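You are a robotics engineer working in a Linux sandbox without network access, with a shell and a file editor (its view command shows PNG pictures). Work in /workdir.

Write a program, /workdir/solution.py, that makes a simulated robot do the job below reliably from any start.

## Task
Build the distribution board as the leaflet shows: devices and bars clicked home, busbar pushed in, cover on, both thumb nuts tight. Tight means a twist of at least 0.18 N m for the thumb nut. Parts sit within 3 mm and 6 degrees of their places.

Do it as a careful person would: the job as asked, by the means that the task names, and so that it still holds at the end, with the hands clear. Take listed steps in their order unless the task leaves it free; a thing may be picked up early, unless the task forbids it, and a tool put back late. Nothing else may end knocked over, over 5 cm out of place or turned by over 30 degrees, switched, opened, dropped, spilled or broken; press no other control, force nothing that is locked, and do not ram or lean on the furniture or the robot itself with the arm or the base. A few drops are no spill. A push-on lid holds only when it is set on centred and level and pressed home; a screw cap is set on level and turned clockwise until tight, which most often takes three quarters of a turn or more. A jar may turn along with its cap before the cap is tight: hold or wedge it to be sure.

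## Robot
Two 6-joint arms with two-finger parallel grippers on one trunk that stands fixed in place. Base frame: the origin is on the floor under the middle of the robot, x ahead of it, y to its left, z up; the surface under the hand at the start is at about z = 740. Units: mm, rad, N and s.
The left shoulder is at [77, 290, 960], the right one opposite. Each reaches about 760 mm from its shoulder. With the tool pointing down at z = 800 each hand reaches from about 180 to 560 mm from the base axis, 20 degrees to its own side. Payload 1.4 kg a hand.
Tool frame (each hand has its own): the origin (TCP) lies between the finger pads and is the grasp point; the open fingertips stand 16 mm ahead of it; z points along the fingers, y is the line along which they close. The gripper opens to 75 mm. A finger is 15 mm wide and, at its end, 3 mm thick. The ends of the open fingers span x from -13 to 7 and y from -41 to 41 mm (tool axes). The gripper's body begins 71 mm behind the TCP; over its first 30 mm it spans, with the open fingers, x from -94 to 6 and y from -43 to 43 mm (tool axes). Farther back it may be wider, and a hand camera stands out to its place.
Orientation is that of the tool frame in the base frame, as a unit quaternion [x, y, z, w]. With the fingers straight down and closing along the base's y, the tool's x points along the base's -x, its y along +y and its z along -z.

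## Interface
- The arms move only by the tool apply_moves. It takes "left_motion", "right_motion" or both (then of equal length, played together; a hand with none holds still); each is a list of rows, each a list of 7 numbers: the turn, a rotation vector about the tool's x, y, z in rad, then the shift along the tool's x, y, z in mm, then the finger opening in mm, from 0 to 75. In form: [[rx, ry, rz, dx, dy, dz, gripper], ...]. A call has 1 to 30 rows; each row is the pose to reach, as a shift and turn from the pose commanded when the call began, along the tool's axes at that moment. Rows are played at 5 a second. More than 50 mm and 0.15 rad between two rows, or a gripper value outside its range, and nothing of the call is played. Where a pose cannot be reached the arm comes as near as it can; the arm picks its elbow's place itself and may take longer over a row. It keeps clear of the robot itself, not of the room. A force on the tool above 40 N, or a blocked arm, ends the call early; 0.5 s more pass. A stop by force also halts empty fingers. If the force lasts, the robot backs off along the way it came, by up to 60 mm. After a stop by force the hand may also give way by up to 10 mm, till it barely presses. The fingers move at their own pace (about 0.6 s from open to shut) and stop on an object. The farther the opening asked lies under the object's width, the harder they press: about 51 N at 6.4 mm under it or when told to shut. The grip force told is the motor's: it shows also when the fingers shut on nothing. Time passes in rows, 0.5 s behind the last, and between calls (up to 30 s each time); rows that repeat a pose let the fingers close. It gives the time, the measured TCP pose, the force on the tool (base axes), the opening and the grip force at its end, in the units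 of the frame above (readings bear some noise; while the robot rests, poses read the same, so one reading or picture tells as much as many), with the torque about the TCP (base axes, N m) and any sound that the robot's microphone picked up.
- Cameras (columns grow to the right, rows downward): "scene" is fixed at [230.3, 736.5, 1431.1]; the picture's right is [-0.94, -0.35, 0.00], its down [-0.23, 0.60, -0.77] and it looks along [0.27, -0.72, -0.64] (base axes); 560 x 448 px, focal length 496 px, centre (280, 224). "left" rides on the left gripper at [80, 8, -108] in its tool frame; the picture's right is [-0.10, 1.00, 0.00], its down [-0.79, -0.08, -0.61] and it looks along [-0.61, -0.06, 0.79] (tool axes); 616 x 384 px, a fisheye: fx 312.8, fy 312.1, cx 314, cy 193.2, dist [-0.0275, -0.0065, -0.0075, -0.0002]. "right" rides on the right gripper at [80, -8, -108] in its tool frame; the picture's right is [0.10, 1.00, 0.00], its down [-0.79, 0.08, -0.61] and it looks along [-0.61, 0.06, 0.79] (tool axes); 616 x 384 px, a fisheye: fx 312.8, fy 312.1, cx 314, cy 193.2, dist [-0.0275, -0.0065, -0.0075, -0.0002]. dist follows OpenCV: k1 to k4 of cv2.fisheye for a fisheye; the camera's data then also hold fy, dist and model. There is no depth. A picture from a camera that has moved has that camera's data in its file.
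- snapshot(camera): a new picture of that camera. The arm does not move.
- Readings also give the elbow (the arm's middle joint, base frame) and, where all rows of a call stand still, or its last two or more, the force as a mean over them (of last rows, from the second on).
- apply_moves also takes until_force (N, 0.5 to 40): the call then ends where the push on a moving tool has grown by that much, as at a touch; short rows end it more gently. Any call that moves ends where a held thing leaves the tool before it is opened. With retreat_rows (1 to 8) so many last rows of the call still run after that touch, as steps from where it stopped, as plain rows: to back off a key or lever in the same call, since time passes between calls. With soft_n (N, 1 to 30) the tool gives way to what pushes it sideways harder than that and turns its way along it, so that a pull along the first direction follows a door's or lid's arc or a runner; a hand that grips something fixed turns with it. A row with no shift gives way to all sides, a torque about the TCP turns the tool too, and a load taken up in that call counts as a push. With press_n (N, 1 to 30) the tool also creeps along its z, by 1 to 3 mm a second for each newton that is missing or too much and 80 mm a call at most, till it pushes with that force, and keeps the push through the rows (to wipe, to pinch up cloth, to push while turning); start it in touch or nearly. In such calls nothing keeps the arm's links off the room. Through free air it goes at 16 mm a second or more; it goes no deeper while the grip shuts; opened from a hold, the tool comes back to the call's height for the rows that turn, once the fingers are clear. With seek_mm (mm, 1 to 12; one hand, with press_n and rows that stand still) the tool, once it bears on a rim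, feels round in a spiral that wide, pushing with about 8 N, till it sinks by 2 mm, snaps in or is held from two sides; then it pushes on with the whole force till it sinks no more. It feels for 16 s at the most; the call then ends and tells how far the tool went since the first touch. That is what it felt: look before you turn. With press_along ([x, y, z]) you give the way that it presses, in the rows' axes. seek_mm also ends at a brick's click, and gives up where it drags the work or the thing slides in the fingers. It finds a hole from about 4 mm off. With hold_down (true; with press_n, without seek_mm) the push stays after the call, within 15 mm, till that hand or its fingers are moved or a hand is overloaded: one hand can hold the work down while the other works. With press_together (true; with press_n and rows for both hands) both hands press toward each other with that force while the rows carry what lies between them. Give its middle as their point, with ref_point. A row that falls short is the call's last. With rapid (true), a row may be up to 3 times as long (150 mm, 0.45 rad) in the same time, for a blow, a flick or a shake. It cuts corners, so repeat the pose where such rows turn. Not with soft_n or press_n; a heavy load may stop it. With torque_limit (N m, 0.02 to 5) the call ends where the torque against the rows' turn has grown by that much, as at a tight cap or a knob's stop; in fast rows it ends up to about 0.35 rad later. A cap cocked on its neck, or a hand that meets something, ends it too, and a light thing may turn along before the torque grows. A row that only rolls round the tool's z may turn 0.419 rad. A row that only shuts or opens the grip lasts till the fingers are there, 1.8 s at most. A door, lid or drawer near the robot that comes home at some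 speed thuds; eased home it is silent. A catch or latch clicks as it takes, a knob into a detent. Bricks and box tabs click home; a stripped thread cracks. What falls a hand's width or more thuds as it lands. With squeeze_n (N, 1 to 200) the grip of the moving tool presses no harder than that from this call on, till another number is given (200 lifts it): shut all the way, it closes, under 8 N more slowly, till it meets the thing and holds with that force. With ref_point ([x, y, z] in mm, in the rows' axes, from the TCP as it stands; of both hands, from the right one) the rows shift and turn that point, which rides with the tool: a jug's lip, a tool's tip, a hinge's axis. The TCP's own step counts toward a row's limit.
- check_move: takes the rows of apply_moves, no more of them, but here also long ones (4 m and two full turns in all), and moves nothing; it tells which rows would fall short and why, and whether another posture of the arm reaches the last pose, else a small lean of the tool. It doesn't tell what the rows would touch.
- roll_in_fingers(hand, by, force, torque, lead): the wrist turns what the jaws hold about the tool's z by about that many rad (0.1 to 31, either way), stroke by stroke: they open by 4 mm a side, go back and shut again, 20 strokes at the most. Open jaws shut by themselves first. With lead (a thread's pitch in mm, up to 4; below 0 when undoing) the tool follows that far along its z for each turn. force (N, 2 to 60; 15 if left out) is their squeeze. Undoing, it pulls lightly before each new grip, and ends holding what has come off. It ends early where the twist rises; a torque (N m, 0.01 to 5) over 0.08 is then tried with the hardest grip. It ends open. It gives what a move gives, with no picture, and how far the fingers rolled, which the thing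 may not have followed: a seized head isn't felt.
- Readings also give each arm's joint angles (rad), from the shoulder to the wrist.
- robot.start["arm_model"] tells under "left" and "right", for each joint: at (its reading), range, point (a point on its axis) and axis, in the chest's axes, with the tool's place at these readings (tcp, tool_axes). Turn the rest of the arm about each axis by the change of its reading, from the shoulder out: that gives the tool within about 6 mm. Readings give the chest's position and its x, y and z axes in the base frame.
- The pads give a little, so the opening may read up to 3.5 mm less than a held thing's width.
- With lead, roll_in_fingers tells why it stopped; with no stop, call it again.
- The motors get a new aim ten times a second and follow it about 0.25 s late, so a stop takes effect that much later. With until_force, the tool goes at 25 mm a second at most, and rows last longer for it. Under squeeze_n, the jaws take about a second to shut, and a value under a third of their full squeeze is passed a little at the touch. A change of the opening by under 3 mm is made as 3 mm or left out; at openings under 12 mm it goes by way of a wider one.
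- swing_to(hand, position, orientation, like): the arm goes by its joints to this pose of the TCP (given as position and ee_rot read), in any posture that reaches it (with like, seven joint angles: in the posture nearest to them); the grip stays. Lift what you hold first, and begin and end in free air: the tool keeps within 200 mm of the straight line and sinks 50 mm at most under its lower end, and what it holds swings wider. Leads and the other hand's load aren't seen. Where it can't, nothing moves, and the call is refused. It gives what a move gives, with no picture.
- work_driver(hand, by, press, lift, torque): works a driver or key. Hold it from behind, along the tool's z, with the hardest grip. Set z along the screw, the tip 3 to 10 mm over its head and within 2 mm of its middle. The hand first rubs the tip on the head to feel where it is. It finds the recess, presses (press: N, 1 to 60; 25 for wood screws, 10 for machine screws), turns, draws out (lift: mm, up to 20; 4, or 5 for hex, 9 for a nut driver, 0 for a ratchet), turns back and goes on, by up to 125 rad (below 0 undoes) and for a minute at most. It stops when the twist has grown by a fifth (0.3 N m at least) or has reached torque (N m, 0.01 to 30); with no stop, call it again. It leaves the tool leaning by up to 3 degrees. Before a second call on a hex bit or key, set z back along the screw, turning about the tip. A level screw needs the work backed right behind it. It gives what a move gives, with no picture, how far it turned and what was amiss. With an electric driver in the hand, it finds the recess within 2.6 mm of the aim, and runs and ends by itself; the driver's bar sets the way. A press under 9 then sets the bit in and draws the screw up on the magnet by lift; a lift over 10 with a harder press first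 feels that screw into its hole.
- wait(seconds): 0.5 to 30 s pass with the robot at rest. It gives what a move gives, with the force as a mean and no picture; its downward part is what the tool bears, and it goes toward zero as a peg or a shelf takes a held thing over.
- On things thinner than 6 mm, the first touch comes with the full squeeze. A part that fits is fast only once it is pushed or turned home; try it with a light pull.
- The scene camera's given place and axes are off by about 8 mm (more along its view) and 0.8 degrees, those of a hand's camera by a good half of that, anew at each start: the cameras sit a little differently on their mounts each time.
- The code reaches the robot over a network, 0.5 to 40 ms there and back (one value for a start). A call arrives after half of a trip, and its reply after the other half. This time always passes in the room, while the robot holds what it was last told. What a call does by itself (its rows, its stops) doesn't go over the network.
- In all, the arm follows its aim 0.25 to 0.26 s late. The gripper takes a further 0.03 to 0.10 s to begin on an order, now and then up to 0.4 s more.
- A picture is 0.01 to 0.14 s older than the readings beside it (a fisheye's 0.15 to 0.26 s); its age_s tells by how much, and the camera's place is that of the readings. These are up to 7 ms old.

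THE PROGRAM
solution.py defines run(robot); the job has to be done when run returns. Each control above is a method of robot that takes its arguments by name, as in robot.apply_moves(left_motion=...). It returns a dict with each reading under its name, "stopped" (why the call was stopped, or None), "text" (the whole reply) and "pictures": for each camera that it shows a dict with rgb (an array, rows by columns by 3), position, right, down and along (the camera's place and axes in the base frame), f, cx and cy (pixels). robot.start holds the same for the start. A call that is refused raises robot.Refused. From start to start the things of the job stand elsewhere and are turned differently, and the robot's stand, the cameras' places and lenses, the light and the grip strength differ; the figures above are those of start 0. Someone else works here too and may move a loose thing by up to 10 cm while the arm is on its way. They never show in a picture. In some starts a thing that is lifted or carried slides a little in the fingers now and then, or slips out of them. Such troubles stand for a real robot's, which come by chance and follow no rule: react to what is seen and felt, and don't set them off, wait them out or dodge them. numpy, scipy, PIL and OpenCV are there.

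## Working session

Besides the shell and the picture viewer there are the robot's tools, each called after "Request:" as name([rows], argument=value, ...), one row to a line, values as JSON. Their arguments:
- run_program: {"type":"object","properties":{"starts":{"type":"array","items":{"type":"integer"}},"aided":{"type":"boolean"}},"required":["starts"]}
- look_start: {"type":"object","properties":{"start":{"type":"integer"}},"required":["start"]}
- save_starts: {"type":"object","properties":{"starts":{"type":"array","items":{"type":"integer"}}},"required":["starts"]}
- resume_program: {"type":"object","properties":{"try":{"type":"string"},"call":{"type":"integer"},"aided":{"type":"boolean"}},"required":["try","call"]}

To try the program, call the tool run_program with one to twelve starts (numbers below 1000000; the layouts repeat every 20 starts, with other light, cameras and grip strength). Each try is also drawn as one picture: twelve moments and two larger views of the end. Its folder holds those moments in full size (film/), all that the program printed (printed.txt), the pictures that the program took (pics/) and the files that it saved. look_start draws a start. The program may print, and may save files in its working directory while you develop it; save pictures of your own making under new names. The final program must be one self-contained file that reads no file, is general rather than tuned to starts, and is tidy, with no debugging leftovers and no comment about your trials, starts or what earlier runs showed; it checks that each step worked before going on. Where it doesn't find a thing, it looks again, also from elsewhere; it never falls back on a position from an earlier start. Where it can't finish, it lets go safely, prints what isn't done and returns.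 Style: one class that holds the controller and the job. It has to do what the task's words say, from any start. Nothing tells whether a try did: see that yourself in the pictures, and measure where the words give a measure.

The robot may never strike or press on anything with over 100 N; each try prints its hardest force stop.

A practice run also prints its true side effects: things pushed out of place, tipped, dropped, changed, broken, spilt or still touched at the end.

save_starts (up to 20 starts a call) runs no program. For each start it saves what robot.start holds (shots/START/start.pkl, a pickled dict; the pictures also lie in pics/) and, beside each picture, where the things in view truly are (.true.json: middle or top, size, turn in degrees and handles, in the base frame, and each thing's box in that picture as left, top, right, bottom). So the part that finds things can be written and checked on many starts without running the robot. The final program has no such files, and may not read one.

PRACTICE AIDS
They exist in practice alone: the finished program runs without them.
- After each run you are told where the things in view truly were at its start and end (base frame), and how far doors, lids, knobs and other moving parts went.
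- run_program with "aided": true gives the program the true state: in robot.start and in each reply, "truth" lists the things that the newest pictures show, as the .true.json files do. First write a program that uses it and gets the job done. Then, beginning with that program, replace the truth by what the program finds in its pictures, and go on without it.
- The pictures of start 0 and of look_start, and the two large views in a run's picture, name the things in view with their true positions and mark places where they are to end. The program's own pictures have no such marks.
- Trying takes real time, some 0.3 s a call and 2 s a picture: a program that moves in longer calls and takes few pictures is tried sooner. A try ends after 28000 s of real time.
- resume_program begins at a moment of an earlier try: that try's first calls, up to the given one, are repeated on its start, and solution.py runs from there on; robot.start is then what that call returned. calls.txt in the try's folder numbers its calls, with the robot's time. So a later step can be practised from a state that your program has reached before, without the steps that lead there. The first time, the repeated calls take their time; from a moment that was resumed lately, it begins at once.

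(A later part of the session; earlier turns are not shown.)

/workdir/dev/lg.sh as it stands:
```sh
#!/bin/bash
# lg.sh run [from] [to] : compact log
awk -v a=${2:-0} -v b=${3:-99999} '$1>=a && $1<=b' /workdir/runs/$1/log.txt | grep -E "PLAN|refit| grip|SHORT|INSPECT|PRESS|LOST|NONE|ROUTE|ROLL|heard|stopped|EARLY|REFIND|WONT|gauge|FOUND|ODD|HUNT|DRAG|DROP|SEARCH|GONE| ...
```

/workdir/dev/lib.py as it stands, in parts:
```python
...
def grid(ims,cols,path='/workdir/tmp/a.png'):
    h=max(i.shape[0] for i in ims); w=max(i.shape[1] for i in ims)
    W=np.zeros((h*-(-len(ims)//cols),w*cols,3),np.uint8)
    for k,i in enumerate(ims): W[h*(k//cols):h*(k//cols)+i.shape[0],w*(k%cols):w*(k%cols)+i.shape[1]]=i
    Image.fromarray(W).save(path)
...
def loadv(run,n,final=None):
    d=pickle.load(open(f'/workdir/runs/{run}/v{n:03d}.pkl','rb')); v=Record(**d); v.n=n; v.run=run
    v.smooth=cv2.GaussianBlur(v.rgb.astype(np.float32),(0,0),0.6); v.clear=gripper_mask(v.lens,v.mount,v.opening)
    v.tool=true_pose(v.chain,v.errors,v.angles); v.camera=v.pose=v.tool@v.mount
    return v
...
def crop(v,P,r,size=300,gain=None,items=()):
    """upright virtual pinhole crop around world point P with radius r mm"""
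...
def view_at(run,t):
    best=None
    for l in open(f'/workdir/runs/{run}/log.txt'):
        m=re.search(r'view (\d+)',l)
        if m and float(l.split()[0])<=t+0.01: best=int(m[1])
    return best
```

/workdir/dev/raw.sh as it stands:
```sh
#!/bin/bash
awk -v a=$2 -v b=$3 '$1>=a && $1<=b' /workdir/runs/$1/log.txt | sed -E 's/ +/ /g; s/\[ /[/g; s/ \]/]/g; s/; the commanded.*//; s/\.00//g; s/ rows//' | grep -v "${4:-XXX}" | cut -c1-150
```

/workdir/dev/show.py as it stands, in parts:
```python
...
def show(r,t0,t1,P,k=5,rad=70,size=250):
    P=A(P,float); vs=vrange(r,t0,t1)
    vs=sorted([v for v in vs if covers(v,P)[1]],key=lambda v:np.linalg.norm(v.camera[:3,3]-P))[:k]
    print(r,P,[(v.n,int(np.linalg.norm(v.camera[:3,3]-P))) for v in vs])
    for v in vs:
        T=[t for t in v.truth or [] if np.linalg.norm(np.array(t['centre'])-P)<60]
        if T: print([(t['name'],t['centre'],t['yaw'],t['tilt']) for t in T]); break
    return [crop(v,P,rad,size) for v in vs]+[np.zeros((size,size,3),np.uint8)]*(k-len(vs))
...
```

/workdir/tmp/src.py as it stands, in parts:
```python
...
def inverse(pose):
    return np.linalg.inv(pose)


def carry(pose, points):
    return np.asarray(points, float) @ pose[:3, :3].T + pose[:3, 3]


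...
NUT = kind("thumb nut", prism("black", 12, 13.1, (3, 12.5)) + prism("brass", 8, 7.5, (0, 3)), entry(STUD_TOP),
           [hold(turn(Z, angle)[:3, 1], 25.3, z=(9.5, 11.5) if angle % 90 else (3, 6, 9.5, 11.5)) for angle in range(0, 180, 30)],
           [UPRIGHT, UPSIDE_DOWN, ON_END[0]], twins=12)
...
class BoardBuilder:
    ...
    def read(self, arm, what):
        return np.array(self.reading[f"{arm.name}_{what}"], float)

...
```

```bash
cd /workdir && sh dev/lg.sh 034_start246 1515 1660 | grep -v "NUT step" | head -50; grep -h "NUT step" runs/034_start246/log.txt | tail -8; for s in 241 242 244 246; do grep -E "SHORT|INSPECT" runs/034_start$s/log.txt | sed -E 's/ +/ /g' | awk '{ if ($2=="SHORT") printf "%s/%s ", $3,$4; else print $0}' | cut -c1-140; done
```

```text
1515.5 PLAN thumb nut right 20.84 w 25.30 lean 35 35 skew 0 at [683. -297. 746.] seat
1527.0 refit thumb nut 0.54 0.97 47 [0.13 0.63 0.45] 1.35
1532.1 refit thumb nut 0.28 0.11 59.50 [2.03 -1.03 2.69] 0.41
1532.1 REPLAN
1532.1 SEARCH 0 ['thumb nut']
1556.9 FOUND thumb nut [685.79 -296.57 746.25] [0. 0. 1.] 0.59 0.49
1556.9 PLAN thumb nut right 22.318287 w 25.30 lean 40 40 skew 0 at [686. -297. 746.] [520. -280. 740.]
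1568.3 refit thumb nut 0.52 1.02 54.50 [-2.15 -0.85 0.64] 0.98
1574.2 refit thumb nut 0.23 0.14 54.50 [1.29 2.67 3.49] 0.45
1574.2 REPLAN
1574.2 SEARCH 0 ['thumb nut']
1600.0 FOUND thumb nut [685.56 -298.14 746.25] [0. 0. 1.] 0.59 0.35
1600.0 PLAN thumb nut right 22.433655 w 25.30 lean 40 40 skew 0 at [686. -298. 746.] [520. -280. 740.]
1611.0 refit thumb nut 0.59 0.95 55.50 [-1.83 -1.34 0.43] 1.33
1615.1 refit thumb nut 0.43 0.39 57 [1.83 0.04 3.54] 0.69
1625.7 grip 0.56 32 [1.9 0. 1.05 0.02 1.33 -0.02]
1632.6 PLAN thumb nut right 9.85 w 25.30 lean 15 15 skew 0 at [519. -281. 746.] seat
1639.6 refit thumb nut 0.46 0.66 60 [0.61 2.17 0.51] 0.02
1648.6 grip 0.58 34.50 [-0.96 -0.03 1.8 0.02 1.52 -0.03]
1652.6 NUT top 12.05 [0.59 0.03]
1658.8 NUT ends 100 -125
1848.0 NUT step 2160 90 [-1.4  -0.29  1.67  0.55] 0.07 23.2 
1849.0 NUT step 2170 80 [-0.23 -0.3   1.89  0.85] 0.05 23.2 
1849.9 NUT step 2180 70 [-1.78 -0.19  1.31  0.94] 0.09 23.2 
1850.9 NUT step 2190 60 [-0.58 -0.32  1.49  1.73] 0.18 23.2 
1851.8 NUT step 2200 50 [-0.78  0.21  1.59  2.3 ] 0.37 23.2 
1852.6 NUT step 2203 47 [-1.08 -0.    1.56  2.26] 0.30 23.2 
1853.3 NUT step 2206 44 [-0.49  0.02  2.05  2.62] 0.41 23.2 
1854.0 NUT step 2209 41 [-0.83 -0.1   1.63  3.14] 0.50 23.2 
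0.43/ 0.84/False 288.7 INSPECT neutral bar 0.55 118.50 [ 0. 0.68 1.25 0.16 0.03 -0.19]
0.57/ 2.27/False 371.7 INSPECT earth bar 0.71 107.00 [-0.02 -0.3 0.5 0.81 0.06 -0.14]
0.74/ 0.51/True 488.5 INSPECT main switch 0.64 189.50 [ 0.24 0.34 -0.02 0.09 0.08 0.25]
0.57/ -0.10/True 546.6 INSPECT earth leakage breaker 0.63 126.50 [-0.43 0.15 0.55 0.22 0.06 0.07]
0.34/ -0.04/True 583.6 INSPECT yellow breaker 0.68 99.50 [-0.31 0.35 0.1 0.34 0.29 0.12]
-1.27/ -1.27/True 620.1 INSPECT blue breaker 0.67 96.00 [-0.19 0.22 0.13 0.27 0.18 0.1 ]
-0.87/ -0.68/True 657.8 INSPECT green breaker 0.60 85.00 [-0.1 0.15 -0.12 0.19 0.32 0.03]
-0.28/ -0.74/True 695.3 INSPECT blue breaker 0.59 138.00 [ 1.93 0.25 -0.03 0.16 -2.13 -0.58]
1.93/ -0.11/True 736.4 INSPECT black breaker 0.67 70.50 [ 0.04 0.57 0.04 0.57 0.61 -0.19]
1.41/ 0.71/True 786.3 INSPECT green breaker 0.63 167.00 [ 1.26 -0.19 0.68 -0.17 -0.47 -0.8 ]
0.70/ 0.56/True 825.8 INSPECT arrester socket 0.57 191.00 [ 0.19 -0.23 -0.66 -0.4 -0.02 -0.06]
0.32/ 0.42/True 882.9 INSPECT end stop 0.65 78.00 [-0.48 -0.18 -0.13 -0.17 -1.57 0.23]
2.45/ -0.77/True 921.2 INSPECT arrester cartridge 0.69 47.00 [-2.09 -0.32 0.01 -0.7 -0.48 -0.11]
-3.53/ -2.71/False 962.2 INSPECT busbar 0.60 162.50 [ 1.52 0.64 0.19 0.07 -0.02 -0.19]
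-1.60/ -0.93/False 998.3 INSPECT cover 0.50 410.50 [ 0.58 0.21 0.15 -0.32 -0.1 0.06]
-0.50/ 0.94/False 323.8 INSPECT neutral bar 0.77 106.00 [-0.53 -0.27 2.14 0.31 -0.02 0.27]
1.43/ 2.64/False 436.4 INSPECT earth bar 0.67 79.00 [ 1.18 -0.07 2.4 1.2 -0.75 0.16]
0.35/ -0.28/True 521.2 INSPECT main switch 0.67 228.50 [ 0.18 -0.47 0.88 -0.02 -0.16 -0.07]
0.27/ -0.37/True 616.0 INSPECT earth leakage breaker 0.64 121.00 [-0.29 0.07 0.59 0.17 -0.09 0.18]
-0.12/ -0.22/True 652.2 INSPECT yellow breaker 0.70 93.50 [-0.19 -0.08 -0.17 -0.02 0.36 -0.22]
0.58/ 0.01/True 721.1 INSPECT blue breaker 0.61 196.50 [ 0.22 0.08 0.06 0.11 -0.29 -0.5 ]
0.58/ 0.56/True 788.1 INSPECT green breaker 0.63 188.00 [ 0.1 0.07 0.22 0.15 -0.13 -0.68]
-0.91/ -0.71/True 828.4 INSPECT blue breaker 0.71 85.50 [ 0.32 -0.19 -0.07 -0.05 0.05 -0.34]
0.81/ 0.70/True 930.9 INSPECT black breaker 0.62 181.50 [ 0.64 0.02 0.3 0.06 -0.4 -0.46]
1.15/ 0.94/True 992.1 INSPECT green breaker 0.60 187.50 [ 0.68 -0.13 0.45 -0.03 -0.24 -0.26]
1.35/ 1.32/True 1060.8 INSPECT arrester socket 0.50 202.50 [ 0.28 -0.58 -0.07 -0.86 -0.08 0. ]
-0.85/ -0.85/True 1102.1 INSPECT end stop 0.75 98.00 [ 0.68 -0.09 -0.35 0.32 -0.66 -0.06]
6.01/ 7.30/False 4.25/ 1.80/False 1163.0 INSPECT arrester cartridge 0.62 76.50 [ 0.23 -0.3 2.11 -0.53 0.38 -0.22]
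-1.84/ -0.65/False 1217.7 INSPECT busbar 0.55 145.00 [-0.92 1.5 -0.07 0.49 0.11 0.83]
-0.97/ 0.06/False 1251.1 INSPECT cover 0.46 409.50 [-1.52 -0.25 -0.45 0.47 -0.96 -0.53]
1.67/ 2.65/False 312.4 INSPECT neutral bar 0.82 102.00 [-0.41 0.25 0.56 1.59 0.11 -0.11]
1.56/ 2.38/False 711.9 INSPECT earth bar 0.54 122.50 [-0.3 -0.71 1.51 -0.95 -0.06 0.28]
0.74/ 0.02/True 793.5 INSPECT main switch 0.62 174.50 [ 0.49 -0.14 0.63 -0.09 -0.12 -0.33]
1.80/ 1.46/True 871.6 INSPECT earth leakage breaker 0.59 185.00 [ 0.43 0.17 0.73 0.21 0.37 -0.44]
0.90/ 0.32/True 1031.1 INSPECT yellow breaker 0.61 195.50 [ 0. -0.13 -0.07 -0.09 0.08 -0.62]
-1.16/ -0.57/True 1073.1 INSPECT blue breaker 0.66 66.50 [ 0.67 0.06 -0.04 0.18 0.33 -0.24]
1.08/ -0.18/True 1119.1 INSPECT green breaker 0.61 192.00 [-0.17 -0.3 0.29 -0.22 0.27 0.03]
1.22/ 0.06/True 1213.6 INSPECT blue breaker 0.67 190.50 [ 0.35 0.21 0.12 0.23 -0.11 -0.38]
1.35/ 0.60/True 1249.7 INSPECT black breaker 0.65 200.50 [ 0.97 -0.04 0.45 0.04 -0.69 -0.24]
24.50/ 24.50/False 1.40/ 0.63/True 1432.8 INSPECT green breaker 0.66 190.00 [ 0.8 -0.05 0.64 0.02 0.05 -0.35]
0.57/ -0.02/True 1470.2 INSPECT arrester socket 0.63 154.00 [ 1.29 -0.23 0.63 -0.29 0.26 -1.39]
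1.45/ 0.84/True 1528.5 INSPECT end stop 0.65 67.00 [-1.33 -0.26 -0.94 -0.06 -0.03 0.18]
3.72/ -0.45/True 1563.0 INSPECT arrester cartridge 0.65 82.50 [ 0.47 -0.13 0.98 -0.57 1.01 -0.22]
-1.93/ -0.72/False 1606.4 INSPECT busbar 0.66 189.00 [ 0.22 0.17 0.24 -0.15 0.01 -0.07]
0.03/ -0.11/False 1673.6 INSPECT cover 0.50 440.00 [ 0.53 -0.8 0.6 0.19 -0.1 -0.13]
1.64/ 1.71/False 310.8 INSPECT neutral bar 0.60 118.50 [-0.31 -0.19 1.57 -0.29 -0.07 -0.24]
1.10/ 2.93/False 420.6 INSPECT earth bar 0.74 122.00 [ 0.05 0.42 2.35 2.05 -0.01 0.26]
-0.32/ -0.32/True 527.0 INSPECT main switch 0.66 229.00 [ 0.35 -0.19 0.94 0.23 -0.21 -0.23]
0.92/ 0.54/True 657.6 INSPECT earth leakage breaker 0.68 122.50 [-0.31 0.12 0.74 0.19 -0.11 0.24]
0.16/ 0.44/True 695.2 INSPECT yellow breaker 0.72 94.00 [-0.23 0.12 0.25 0.12 0.13 0.31]
-0.81/ -1.22/True 736.0 INSPECT blue breaker 0.74 80.00 [-0.4 0.02 0.26 0.05 0.16 0.15]
-0.63/ -0.34/True 772.2 INSPECT green breaker 0.71 81.50 [ 0.17 0.08 0.02 0.12 0.2 -0.08]
-0.63/ 0.06/True 808.1 INSPECT blue breaker 0.67 73.00 [ 0.38 -0.02 -0.06 0.09 0.17 -0.19]
0.88/ 0.03/True 859.3 INSPECT black breaker 0.56 168.50 [-0.11 -0.81 0.11 -0.33 -1.12 0.23]
0.85/ -0.01/True 900.0 INSPECT green breaker 0.53 170.00 [ 1.37 -0.46 0.96 -0.17 -0.76 -0.13]
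6.06/ 7.33/False 1.09/ 1.22/True 965.5 INSPECT arrester socket 0.52 202.00 [ 0.27 -0.41 -0.48 -0.59 -0.17 0.13]
0.19/ -0.51/True 1032.8 INSPECT end stop 0.56 76.50 [ 0.26 -0.32 -1.37 0.4 0.01 0.01]
3.41/ 1.18/True 1097.3 INSPECT arrester cartridge 0.52 74.50 [ 0.37 -0.4 1.6 -0.88 0.35 -0.61]
-3.62/ -1.87/False 1158.4 INSPECT busbar 0.49 173.00 [-1.35 -0.1 -0.31 1.28 0.17 0.13]
-0.04/ 0.80/False 1218.6 INSPECT cover 0.44 663.00 [ 0.62 -0.42 0.97 -0.77 0.15 0.05]
```

```bash
cd /workdir && sh dev/raw.sh 034_start244 1370 1420 | grep -v "^[0-9.]* #.* 1 \[" | tail -60 | cut -c1-130
```

```text
1376.2 #1037 r 16 [520. -186.3 844.1] err [-3.5 0.2 0.7] F [-2.4 0.2 0.3] w 54.70 g 0 
1376.9 #1039 view 154 right
1376.9 refit green breaker 0.70 0.35 159 [-1.4 -0.46 1.42] 0.43
1376.9 aim 0.75 1.64 2.43
1377.9 #1040 r 2 [517.4 -172.6 826.2] err [-1.7 -1.3 -1.9] F [0.4 -1.4 -0.3] w 54.70 g 0.10 
1377.9 servo [-1.56 -1.25 -2.03] [0.29 -0.24 0.29]
1378.7 servo [-1.29 -0.84 -1.68] [0.17 -0.27 0.14]
1379.4 servo [1.13 0.78 2.02] [-0.26 0.35 -0.2]
1380.1 servo [1.24 0.06 1.81] [-0.27 0.35 -0.2]
1380.8 servo [-0.37 0.23 -0.28] [-0.02 0.02 0.03]
1381.7 #1045 r 2 [519.7 -162.5 819.9] err [1.4 -1.5 1.8] F [-0.4 0.8 -0.7] w 54.70 g 0 
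1381.7 servo [1.97 -0.8 1.98] [-0.25 -0.2 -0.26]
1382.5 servo [0.55 0.11 1.07] [-0.24 -0.26 -0.37]
1384.1 #1047 r 2 [516.3 -156. 812.9] err [0.2 -1.1 1.9] F [-2.6 -0.4 2.3] w 44.20 g 51.80 
1385.0 #1048 r 2 [516.5 -156.1 813.2] err [0.4 -1.2 2.2] F [-0.6 0.1 0.6] w 44.20 g 52.60 
1385.9 #1049 r 2 [513.5 -156.1 820.9] err [-1.9 -1.1 -8.3] F [-1.6 -0.6 -0.5] w 44.20 g 51.90 
1389.3 #1050 r 14 [362. -342.3 816.5] err [-1.3 -2.7 -1.9] F [-0.4 -0.5 0.2] w 44.20 g 52 
1390.0 #1052 view 155 right
1390.0 grip 0.55 144 [-1.52 -0.01 -0.8 0.18 0.08 0.07]
1391.0 #1053 r 2 [361.1 -343.1 802.9] err [-1.3 -2.3 -2.3] F [0.1 0.5 -0.4] w 44.20 g 51.40 
1391.0 servo [-1.55 -3.47 -2.48] [0.16 -1.06 -0.01]
1391.9 servo [-0.82 0.18 -2.39] [-0.31 -0.19 0.1]
1393.5 #1055 r 5 [361.8 -340.9 799.3] err [3.4 0.2 9.6] F [-1.1 -1.9 4.4] w 44.20 g 51.80 
1393.5 down [0.08 -0.1 1.15 0.3 0.32 0.16]
1395.4 #1057 r 2 [362.2 -341.3 800.3] err [-0.2 -1.1 -0.6] F [-0.3 0.4 0.4] w 54.40 g 0.10 
1396.7 #1058 r 4 [347.5 -365.4 834.9] err [0.4 0.8 -1.5] F [-0.7 1.5 0.4] w 54.40 g 0.10 
1396.7 CHECKPOINT step 1058
1396.7 PLAN green breaker right 1.53 w 44.60 lean 20 20 skew 0 at [380. -340. 778.] seat real 1332 cpu 211
1403.0 #1059 r 24 [339.8 -361.9 836.8] err [-0.7 0.2 -1.1] F [0.8 -0.7 -0.8] w 54.40 g 0.10 
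1403.9 #1060 r 2 [350.6 -363.4 841.6] err [-1.4 -0.7 -2.1] F [1.3 0.5 0.6] w 54.40 g 0.10 
1404.7 #1062 view 156 right
1404.7 refit green breaker 0.68 0.84 248.50 [1.42 0.18 0.77] 0.31
1404.7 aim 0.19 0.82 1.50
1405.7 #1063 r 2 [357.6 -356.3 824.4] err [0. -0.4 1.4] F [0.1 -0.3 -1.2] w 54.40 g 0 
1405.7 servo [0.03 -0.5 1.52] [0.24 -0.34 0.01]
1406.6 #1064 r 2 [359.3 -352.3 809.9] err [-0.6 -0.8 1.] F [0.1 0.1 -0.1] w 54.40 g 0 
1406.6 servo [-0.61 -0.53 -0.03] [-0.21 -0.08 0.26]
1407.3 servo [1.25 0.21 1.33] [0.32 0.14 -0.1]
1408.0 servo [0.87 -0.12 1.02] [0.23 0.08 -0.08]
1409.2 #1067 r 2 [362.1 -349.9 802.8] err [1.4 -0.9 2.3] F [-0.1 0.4 0.3] w 44.50 g 52.30 
1410.1 #1068 r 2 [362.1 -349.9 802.8] err [1.4 -0.9 2.3] F [0.1 -0.4 -0.6] w 44.50 g 51.70 
1411.0 #1069 r 2 [357.9 -349.2 815.4] err [-3.2 0.2 -2.7] F [0.3 -1.2 -1.3] w 44.50 g 52.20 
1414.0 #1070 r 12 [499.3 -169.3 844.3] err [-1.2 -0.9 2.] F [-2.2 -0.4 -1.2] w 44.50 g 51.40 
1414.7 #1072 view 157 right
1414.7 grip 0.67 151.50 [-0.43 -0.1 0.9 -0.12 -0.43 -0.18]
1414.7 local board 0.65 673 [1.19 -0.05 0.31 0.14 0.29 -0.01]
1415.9 servo [-1.15 -4.32 -0.56] [-0.44 -0.33 -0.3]
1416.7 servo [-0.76 -0.34 -2.37] [0.02 -0.24 0.12]
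1417.5 servo [-0.93 -0.11 -2.59] [-0.16 0.08 -0.01]
1418.2 servo [-1.03 0.81 -0.83] [-0.3 0.08 0.18]
1418.9 servo [1.08 0.81 3.46] [0.24 0.01 0.02]
1419.7 servo [0.78 0.73 3.14] [0.4 0.17 -0.]
```

```bash
cd /workdir && cat > /tmp/q.py <<'E'
exec(open('/workdir/dev/show.py').read())
r='034_start246'; ims=[]
for t in (1527,1532.1,1568.3,1574.2,1611,1615.1):
    n=view_at(r,t); v=loadv(r,n); P=min([p for k,p in v.loose if k=='thumb nut'],key=lambda p:np.linalg.norm(p[:3,3]-(686,-297,740)))
    ims.append(crop(v,carry(P,NUT.middle),35,200,items=[(NUT.form,inverse(v.camera)@P)]))
grid(ims,6)
E
python /tmp/q.py
```

```text
(no output)
```

```bash
cd /workdir && sh dev/raw.sh 034_start244 1249 1375 | grep -v "^[0-9.]* #.* 1 \[" | grep -v servo | tail -70 | cut -c1-140
```

```text
1249.7 #958 view 143 right
1249.7 local board 0.63 744 [1.6 0.44 0.19 0.28 0.19 -0.03]
1249.7 INSPECT black breaker 0.65 200.50 [0.97 -0.04 0.45 0.04 -0.69 -0.24]
1249.7 CHECKPOINT step 958
1249.7 PLAN green breaker left 7.757909 w 17.60 lean 10 10 skew 0 at [485. 198. 778.] [300. 20. 740.] real 1207 cpu 188
1255.0 #959 r 14 [239.8 -469. 974.8] err [4.3 -1.6 -2.8] F [0.9 -0.3 0.7] w 54.40 g 0 
1257.9 #960 l 12 [467.3 191.7 826.6] err [0.3 0.5 3.2] F [-0.3 0.3 0.8] w 27.50 g 0 
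1258.6 #962 view 144 left
1258.6 refit green breaker 0.65 0.62 157.50 [-0.8 -1.27 0.21] 0.94
1258.6 aim 0.19 0.43 1.51
1259.6 #963 l 2 [469. 190.1 801.2] err [-1.1 1. 0.2] F [-1.4 0.8 -1.3] w 27.50 g 0.10 
1260.5 #964 l 2 [472. 188.2 787.1] err [-1.3 0.3 0.1] F [0. 0.4 0.6] w 27.50 g 0.10 
1262.4 #966 l 2 [475. 187.8 778.] err [-0.1 -0. -1.2] F [1.2 0. 0.7] w 17 g 51.90 
1263.3 #967 l 2 [475. 187.8 778.] err [-0.1 -0. -1.2] F [1.3 0.6 0.6] w 17 g 52 
1264.2 #968 l 2 [471.5 189. 789.1] err [-4.4 1.3 -7.6] F [-0.1 -1.2 -1.3] w 17 g 52.40 
1268.5 #969 l 18 [288.5 21.1 797.8] err [-1.2 1.5 -2.3] F [1.5 -0.7 -2.3] w 17 g 52.20 
1269.2 #971 view 145 left
1269.2 grip 0.58 107.50 [0.2 0.04 -0.17 0.21 0.19 0.13]
1270.2 #972 l 2 [289.2 21. 785.3] err [-0.7 1.4 -1.9] F [1.5 0.8 -1.5] w 17 g 51.80 
1272.2 #974 l 4 [288.5 20.6 780.1] err [1.6 -1.4 5.5] F [-0.6 0.2 3.] w 17 g 51.60 
1272.2 down [2.04 0.08 -0.15 0.04 -0.47 -0.17]
1274.0 #976 l 2 [288.5 20.5 780.6] err [-0.4 0.5 -0.7] F [-0.6 0.4 -0.4] w 27.20 g 0.10 
1275.5 #977 l 4 [293.2 24.9 825.6] err [-1.5 -0.7 -1.8] F [1.7 -0.9 -0.9] w 27.20 g 0 
1275.5 CHECKPOINT step 977
1275.5 PLAN green breaker right 1.14 w 44.60 lean 0 0 skew 0 at [299. 21. 778.] seat real 1228 cpu 190
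1281.6 #978 l 20 [248. 459.3 973.9] err [0.7 -0.3 -2.7] F [0.1 0. -0.3] w 27.20 g 0 
1286.2 #979 r 20 [297.9 10. 856.6] err [1.7 -0.3 2.1] F [-0.2 -0.4 0.8] w 54.40 g 0 
1286.9 #981 view 146 right
1286.9 refit green breaker 0.69 0.74 232 [-0.34 2.28 0.4] 0.38
1286.9 aim 0.25 0.67 2.21
1287.9 #982 r 2 [298.1 13.8 835.7] err [2. 1.3 3.8] F [-0.1 1.1 -0.1] w 54.40 g 0 
1290.3 #985 r 2 [295.7 12.5 818.9] err [3.4 0.9 3.8] F [0.4 0.3 0.9] w 54.40 g 0.20 
1294.0 #989 r 2 [295.9 13. 808.9] err [3.6 -0.6 1.9] F [0.1 1. 0.7] w 44.50 g 52 
1295.0 #990 r 2 [295.9 13. 808.9] err [3.6 -0.6 1.9] F [1.1 -1. 0.1] w 44.50 g 52 
1295.9 #991 r 2 [294.3 11.2 820.9] err [1.6 -2.4 -3.6] F [0.2 0.9 -2.3] w 44.50 g 52.20 
1301.3 #992 r 24 [401.9 -81.7 934.7] err [2.7 0.6 -1.8] F [-2.1 -2.5 -1.1] w 44.50 g 51.80 
1305.1 #993 r 16 [500.4 -164.6 838.3] err [2. -1.3 -0.9] F [-2.1 -0.2 -0.2] w 44.50 g 52.20 
1305.8 #995 view 147 right
1305.8 grip 0.52 157.50 [1.12 -0.05 0.78 0.04 0.49 0.18]
1305.8 local board 0.60 619.50 [1.13 0.35 0.49 0.17 0.34 0.07]
1319.0 #1012 r 5 [498. -140.3 834.7] err [17.5 -28. 45.3] F [-0.6 -8. 18.4] w 6.40 g 51.50 
1320.1 #1013 r 2 [497.7 -141.1 833.9] err [26.8 -9.5 62.8] F [-1.9 -6.7 21.9] w 6.40 g 52 
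1320.1 SHORT 24.50
1320.1 CHECKPOINT in 1013
1320.1 SHORT 24.50 False
1320.1 LOST green breaker 6.4 44.60
1321.2 #1014 r 3 [498.5 -142.1 835.3] err [7. -7.3 14.5] F [-0.1 -1.4 4.4] w 6.40 g 51.90 
1322.5 #1015 r 2 [513. -140.3 835.4] err [21.5 -5.5 14.6] F [1.5 -1.1 3.8] w 54.70 g 0 
1323.8 #1016 r 3 [485.3 -132.9 848.1] err [-2. -1.2 -5.7] F [-2.7 -0.5 0.3] w 55 g 0 
1323.8 CHECKPOINT step 1016
1323.8 SEARCH 0 ['green breaker']
1329.2 #1017 r 24 [413.6 -133.1 902.7] err [-0.3 0.6 -2.1] F [1.9 2.5 0.4] w 0 g 40.10 
1331.9 #1018 r 11 [412.4 -123.1 880.7] err [1.5 0.4 -0.] F [-0.4 0.5 0.6] w 0 g 39.80 
1332.7 #1020 view 148 right
1334.5 #1021 r 6 [383.9 -157.4 867.3] err [-1.1 -0.2 -0.6] F [1.2 1.5 -0.3] w 0 g 39.50 
1335.2 #1023 view 149 right
1340.0 #1024 r 21 [405.7 -135.8 878.5] err [-2. -0.5 -2.5] F [0.2 0.3 -0.8] w 0 g 40.10 
1340.7 #1026 view 150 right
1343.7 #1027 r 12 [461. -233.1 908.3] err [0.2 1.2 1.4] F [0.4 0.4 -0.4] w 0 g 40.10 
1344.5 #1029 view 151 right
1348.3 #1030 r 16 [490.8 -238.1 860.2] err [0.6 -0.5 2.7] F [2.9 -0.4 -0.9] w 0 g 40.10 
1349.0 #1032 view 152 right
1352.2 #1033 r 13 [397.6 -117.7 877.3] err [1.3 1.2 1.9] F [0.4 -0.2 0.3] w 0 g 39.70 
1353.7 #1036 view 153 right
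1353.7 HUNT [511.18 -129.61 812.11] True
1353.7 confirm green breaker 2.53
1353.7 FOUND green breaker [527.08 -147.94 789.08] [0.01 -0.13 0.99] 0.60 0.22
1353.7 EARLY green breaker
1353.7 PLAN green breaker right 9.364919 w 44.60 lean 45.03 45 skew 0 at [527. -148. 789.] [380. -340. 740.] real 1307 cpu 210
```

View /workdir/tmp/a.png

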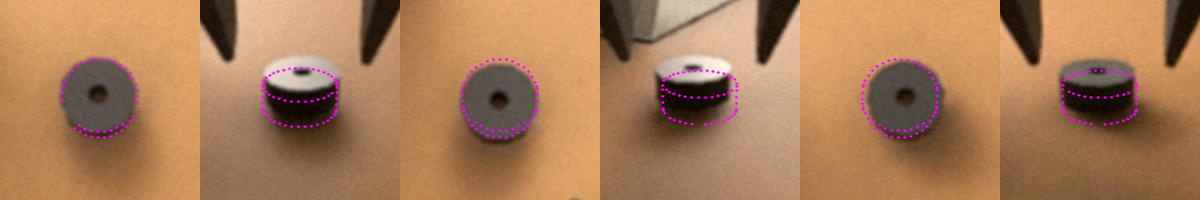

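```bash
cd /workdir && sh dev/raw.sh 034_start244 1305 1319.5 | cut -c1-140; sh dev/raw.sh 034_start246 925 950 | cut -c1-140 | grep -v servo
```

```text
1305.1 #993 r 16 [500.4 -164.6 838.3] err [2. -1.3 -0.9] F [-2.1 -0.2 -0.2] w 44.50 g 52.20 
1305.8 #994 r 1 [500.3 -164.4 838.5] err [1.9 -1.1 -0.7] F [-0.2 0.7 -0.5] w 44.50 g 51.90 
1305.8 #995 view 147 right
1305.8 grip 0.52 157.50 [1.12 -0.05 0.78 0.04 0.49 0.18]
1305.8 local board 0.60 619.50 [1.13 0.35 0.49 0.17 0.34 0.07]
1306.8 #996 r 1 [501.3 -158. 832.8] err [5. -3.1 -0.5] F [-1.8 -0.5 -0.3] w 45.10 g 1.10 
1306.8 servo [5.47 -3.3 -0.48] [0.35 -0.07 -0.08]
1307.3 #997 r 1 [498.6 -155.1 838.2] err [5.9 -2.3 4.5] F [0.8 -0.7 -0.5] w 6.10 g 52.10 stopped in row 1 (right hand): the held thing left 
1308.0 #998 r 1 [496.6 -154.2 835.9] err [3.9 -1.5 7.2] F [2. -1.2 3.8] w 6.10 g 51.80 
1308.0 servo [1.16 1.17 7.88] [0.8 0.43 -0.13]
1308.8 #999 r 1 [497.2 -154.1 835.4] err [4.8 -1. 16.9] F [-0.2 -1. 5.9] w 6.10 g 52.10 
1308.8 servo [1.39 1.06 12.25] [0.48 0.27 0.02]
1309.5 #1000 r 1 [497.8 -153.5 834.6] err [7.6 -4.3 26.4] F [-0.1 -2.9 12.] w 6.40 g 52.30 
1309.5 servo [3.65 -2.78 13.58] [0.89 0.51 0.04]
1310.2 #1001 r 1 [498.1 -152.1 834.5] err [10.3 -5. 36.1] F [0.1 -2.8 13.4] w 6.40 g 52 
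1310.2 servo [4.23 -1.82 14.04] [1.17 0.05 -0.3]
1310.9 #1002 r 1 [498.2 -151.8 834.4] err [10.3 -6.6 38.3] F [-0.7 -3.8 14.5] w 6.40 g 52.10 
1310.9 servo [4.31 -1.52 14.53] [1.17 0.04 -0.22]
1311.7 #1003 r 1 [497.8 -151.2 834.5] err [11.9 -7.1 40.3] F [-0.3 -2.7 14.4] w 6.40 g 51.90 
1311.7 servo [4.23 -1.05 15.27] [1.48 -0.11 -0.21]
1312.5 #1004 r 1 [497.8 -150.9 834.6] err [12.2 -7.9 40.7] F [0.7 -3.1 15.] w 6.40 g 51.50 
1312.5 servo [4.21 -0.74 15.97] [1.48 -0.11 -0.13]
1313.2 #1005 r 1 [498.1 -150.7 834.5] err [13.2 -8.5 41.2] F [-2.2 -4.1 14.3] w 6.40 g 52.20 
1313.2 servo [4.51 -0.54 16.46] [1.48 -0.11 -0.05]
1313.9 #1006 r 1 [497.8 -150.6 834.4] err [14.4 -8.9 42.4] F [-3.3 -4.2 15.] w 6.40 g 52.50 
1313.9 servo [4.47 -0.19 17.09] [1.73 0.13 0.04]
1314.6 #1007 r 1 [498.2 -150.6 834.5] err [13.9 -10. 42.1] F [-1.3 -4.1 14.4] w 6.40 g 51.30 
1314.6 servo [4.7 -0.2 17.74] [1.58 0.12 0.12]
1315.4 #1008 r 1 [497.9 -150.6 834.4] err [14.8 -10.5 43.2] F [-0.4 -3.5 16.3] w 6.40 g 51.80 
1315.4 servo [4.58 -0.04 18.33] [1.74 0.28 0.05]
1316.1 #1009 r 1 [498. -150.4 834.3] err [14.3 -11.3 43.] F [-2.4 -5. 15.8] w 6.40 g 51.90 
1316.1 servo [4.58 0.08 18.79] [1.65 0.21 0.04]
1316.8 #1010 r 1 [498.1 -150.1 834.4] err [15. -11.6 45.5] F [-0.3 -3.7 16.2] w 6.40 g 51.70 
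1316.8 servo [4.66 0.37 21.09] [1.65 0.21 0.04]
1317.5 #1011 r 1 [498. -150.1 834.1] err [16.6 -11.6 48.3] F [-2.3 -5.2 17.5] w 6.40 g 52.20 
1317.5 servo [4.74 0.53 23.08] [1.81 0.37 -0.11]
1319.0 #1012 r 5 [498. -140.3 834.7] err [17.5 -28. 45.3] F [-0.6 -8. 18.4] w 6.40 g 51.50 
925.0 #774 r 1 [496.2 -134.3 838.8] err [-2.1 -2.5 -5.2] F [2. 0.2 -1.6] w 44.30 g 55 
925.8 #775 r 1 [496.4 -131.8 838.5] err [-2. -1.1 -5.9] F [0.4 0.6 -1.2] w 44.30 g 54.70 
926.5 #776 r 1 [497.1 -132.5 837.3] err [-1.3 -1.1 -2.7] F [0.9 0.9 -0.9] w 44.30 g 55.10 
927.3 #777 r 1 [496.2 -132.1 831.] err [-1.8 -0.5 -1.9] F [-0.2 0.3 -0.4] w 44.30 g 54.90 
928.0 #778 r 1 [495.4 -129.7 827.9] err [-1.5 -2.5 -2.] F [0.2 0. -0.4] w 44.30 g 55.30 
928.8 #779 r 1 [495.9 -127.5 826.] err [-0.9 -1.6 -3.] F [1.8 -1.8 0.5] w 44.30 g 55.20 
929.5 #780 r 1 [495.8 -127.6 825.7] err [-0.5 -1.4 -1.7] F [-0.5 -0.6 1.4] w 44.30 g 54.80 
930.2 #781 r 1 [495.4 -127.4 825.2] err [-0.6 -1. 0.7] F [-2.1 -0.8 1.2] w 44.30 g 54.80 
931.0 #782 r 1 [495.6 -127.9 825.3] err [-0.2 -1.2 4.9] F [-0.8 -1.5 2.] w 44.30 g 54.90 
931.7 #783 r 1 [495.6 -127.9 824.9] err [0. -1.3 10.2] F [-1.2 -1.9 3.6] w 44.30 g 54.60 
932.9 #784 r 3 [495.1 -126.4 824.7] err [4.5 -13.6 9.1] F [-1.1 -8.2 5.9] w 44.30 g 55.10 
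933.8 #785 r 2 [495.6 -128. 822.4] err [10.4 -1.7 34.6] F [0.1 -3.1 8.7] w 44.30 g 55.20 
933.8 SHORT 6.06
933.8 CHECKPOINT in 785
934.8 #786 r 2 [496.5 -129.3 820.4] err [19.6 12.8 61.6] F [-2.1 -2.6 14.4] w 44.30 g 55.50 
934.8 PUSH 10 [0.92 1.02 4.06 -0.38 0.69 -0.36]
935.7 #787 r 2 [496.6 -129.5 818.7] err [30.9 21.9 82.9] F [-0.3 -4.3 19.5] w 44.30 g 54.70 
935.7 PUSH 15 [1.43 0.73 2.33 -0.75 0.43 -0.64]
936.6 #788 r 2 [495.7 -130.5 816.6] err [39.8 29. 98.3] F [0.3 -2.7 24.] w 44.30 g 54.60 
936.6 PUSH 19 [2.57 -0.34 0.25 -0.91 0.32 -0.83]
937.6 #789 r 2 [495. -130.9 815.1] err [49.6 37.2 113.4] F [1.4 -2.7 26.6] w 44.30 g 55.10 
937.6 PUSH 23 [3.16 -1.28 -1.24 -1.12 0.17 -0.91]
938.3 #790 r 1 [495.4 -131.2 813.7] err [57.1 42.6 122.1] F [0.7 -3. 28.6] w 44.30 g 54.80 
938.3 PUSH 27 [3.68 -1.13 -2.65 -1.36 -0.01 -1.07]
940.3 #791 r 7 [496.3 -128.2 823.6] err [4.3 0.9 25.5] F [-0.5 -2.8 5.] w 44.30 g 54.20 
940.3 SHORT 7.33 False
941.6 #792 r 4 [493.6 -130.3 830.8] err [-2.4 -1.7 -5.5] F [0.1 0.6 -1.9] w 44.30 g 54.60 
944.2 #793 r 10 [498.5 -140.4 840.9] err [-0.2 0.4 -1.] F [0.5 0.6 -0.8] w 44.30 g 54.60 
944.9 #794 r 1 [498.7 -140.9 841.2] err [0. -0.1 -0.7] F [-0.1 0.2 0.2] w 44.30 g 54.50 
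944.9 #795 view 99 right
944.9 grip 0.43 167.50 [0.36 -0.1 -1.2 0.06 1.32 0.31]
944.9 local board 0.68 960 [0.94 1.14 2.34 0.76 0.15 -0.06]
946.4 #796 r 1 [495.7 -137.2 836.8] err [-0.3 -3.6 -3.6] F [0.4 0.3 -0.3] w 44.30 g 55.20 
947.1 #797 r 1 [495.3 -133.2 836.6] err [-0.9 -2.1 -6.3] F [0.6 -0.2 -0.6] w 44.30 g 54.60 
947.9 #798 r 1 [495.1 -132.8 836.9] err [-1.5 -1.4 -8.7] F [1.8 -0.1 -1.] w 44.30 g 55.30 
948.6 #799 r 1 [495.1 -133.3 838.4] err [-2.1 -1.3 -9.7] F [-0.9 -0.6 -1.] w 44.30 g 54.30 
949.4 #800 r 1 [497.7 -133.1 839.2] err [-0.2 -0.9 -5.3] F [0.9 0.7 -0.2] w 44.30 g 54.80 
```

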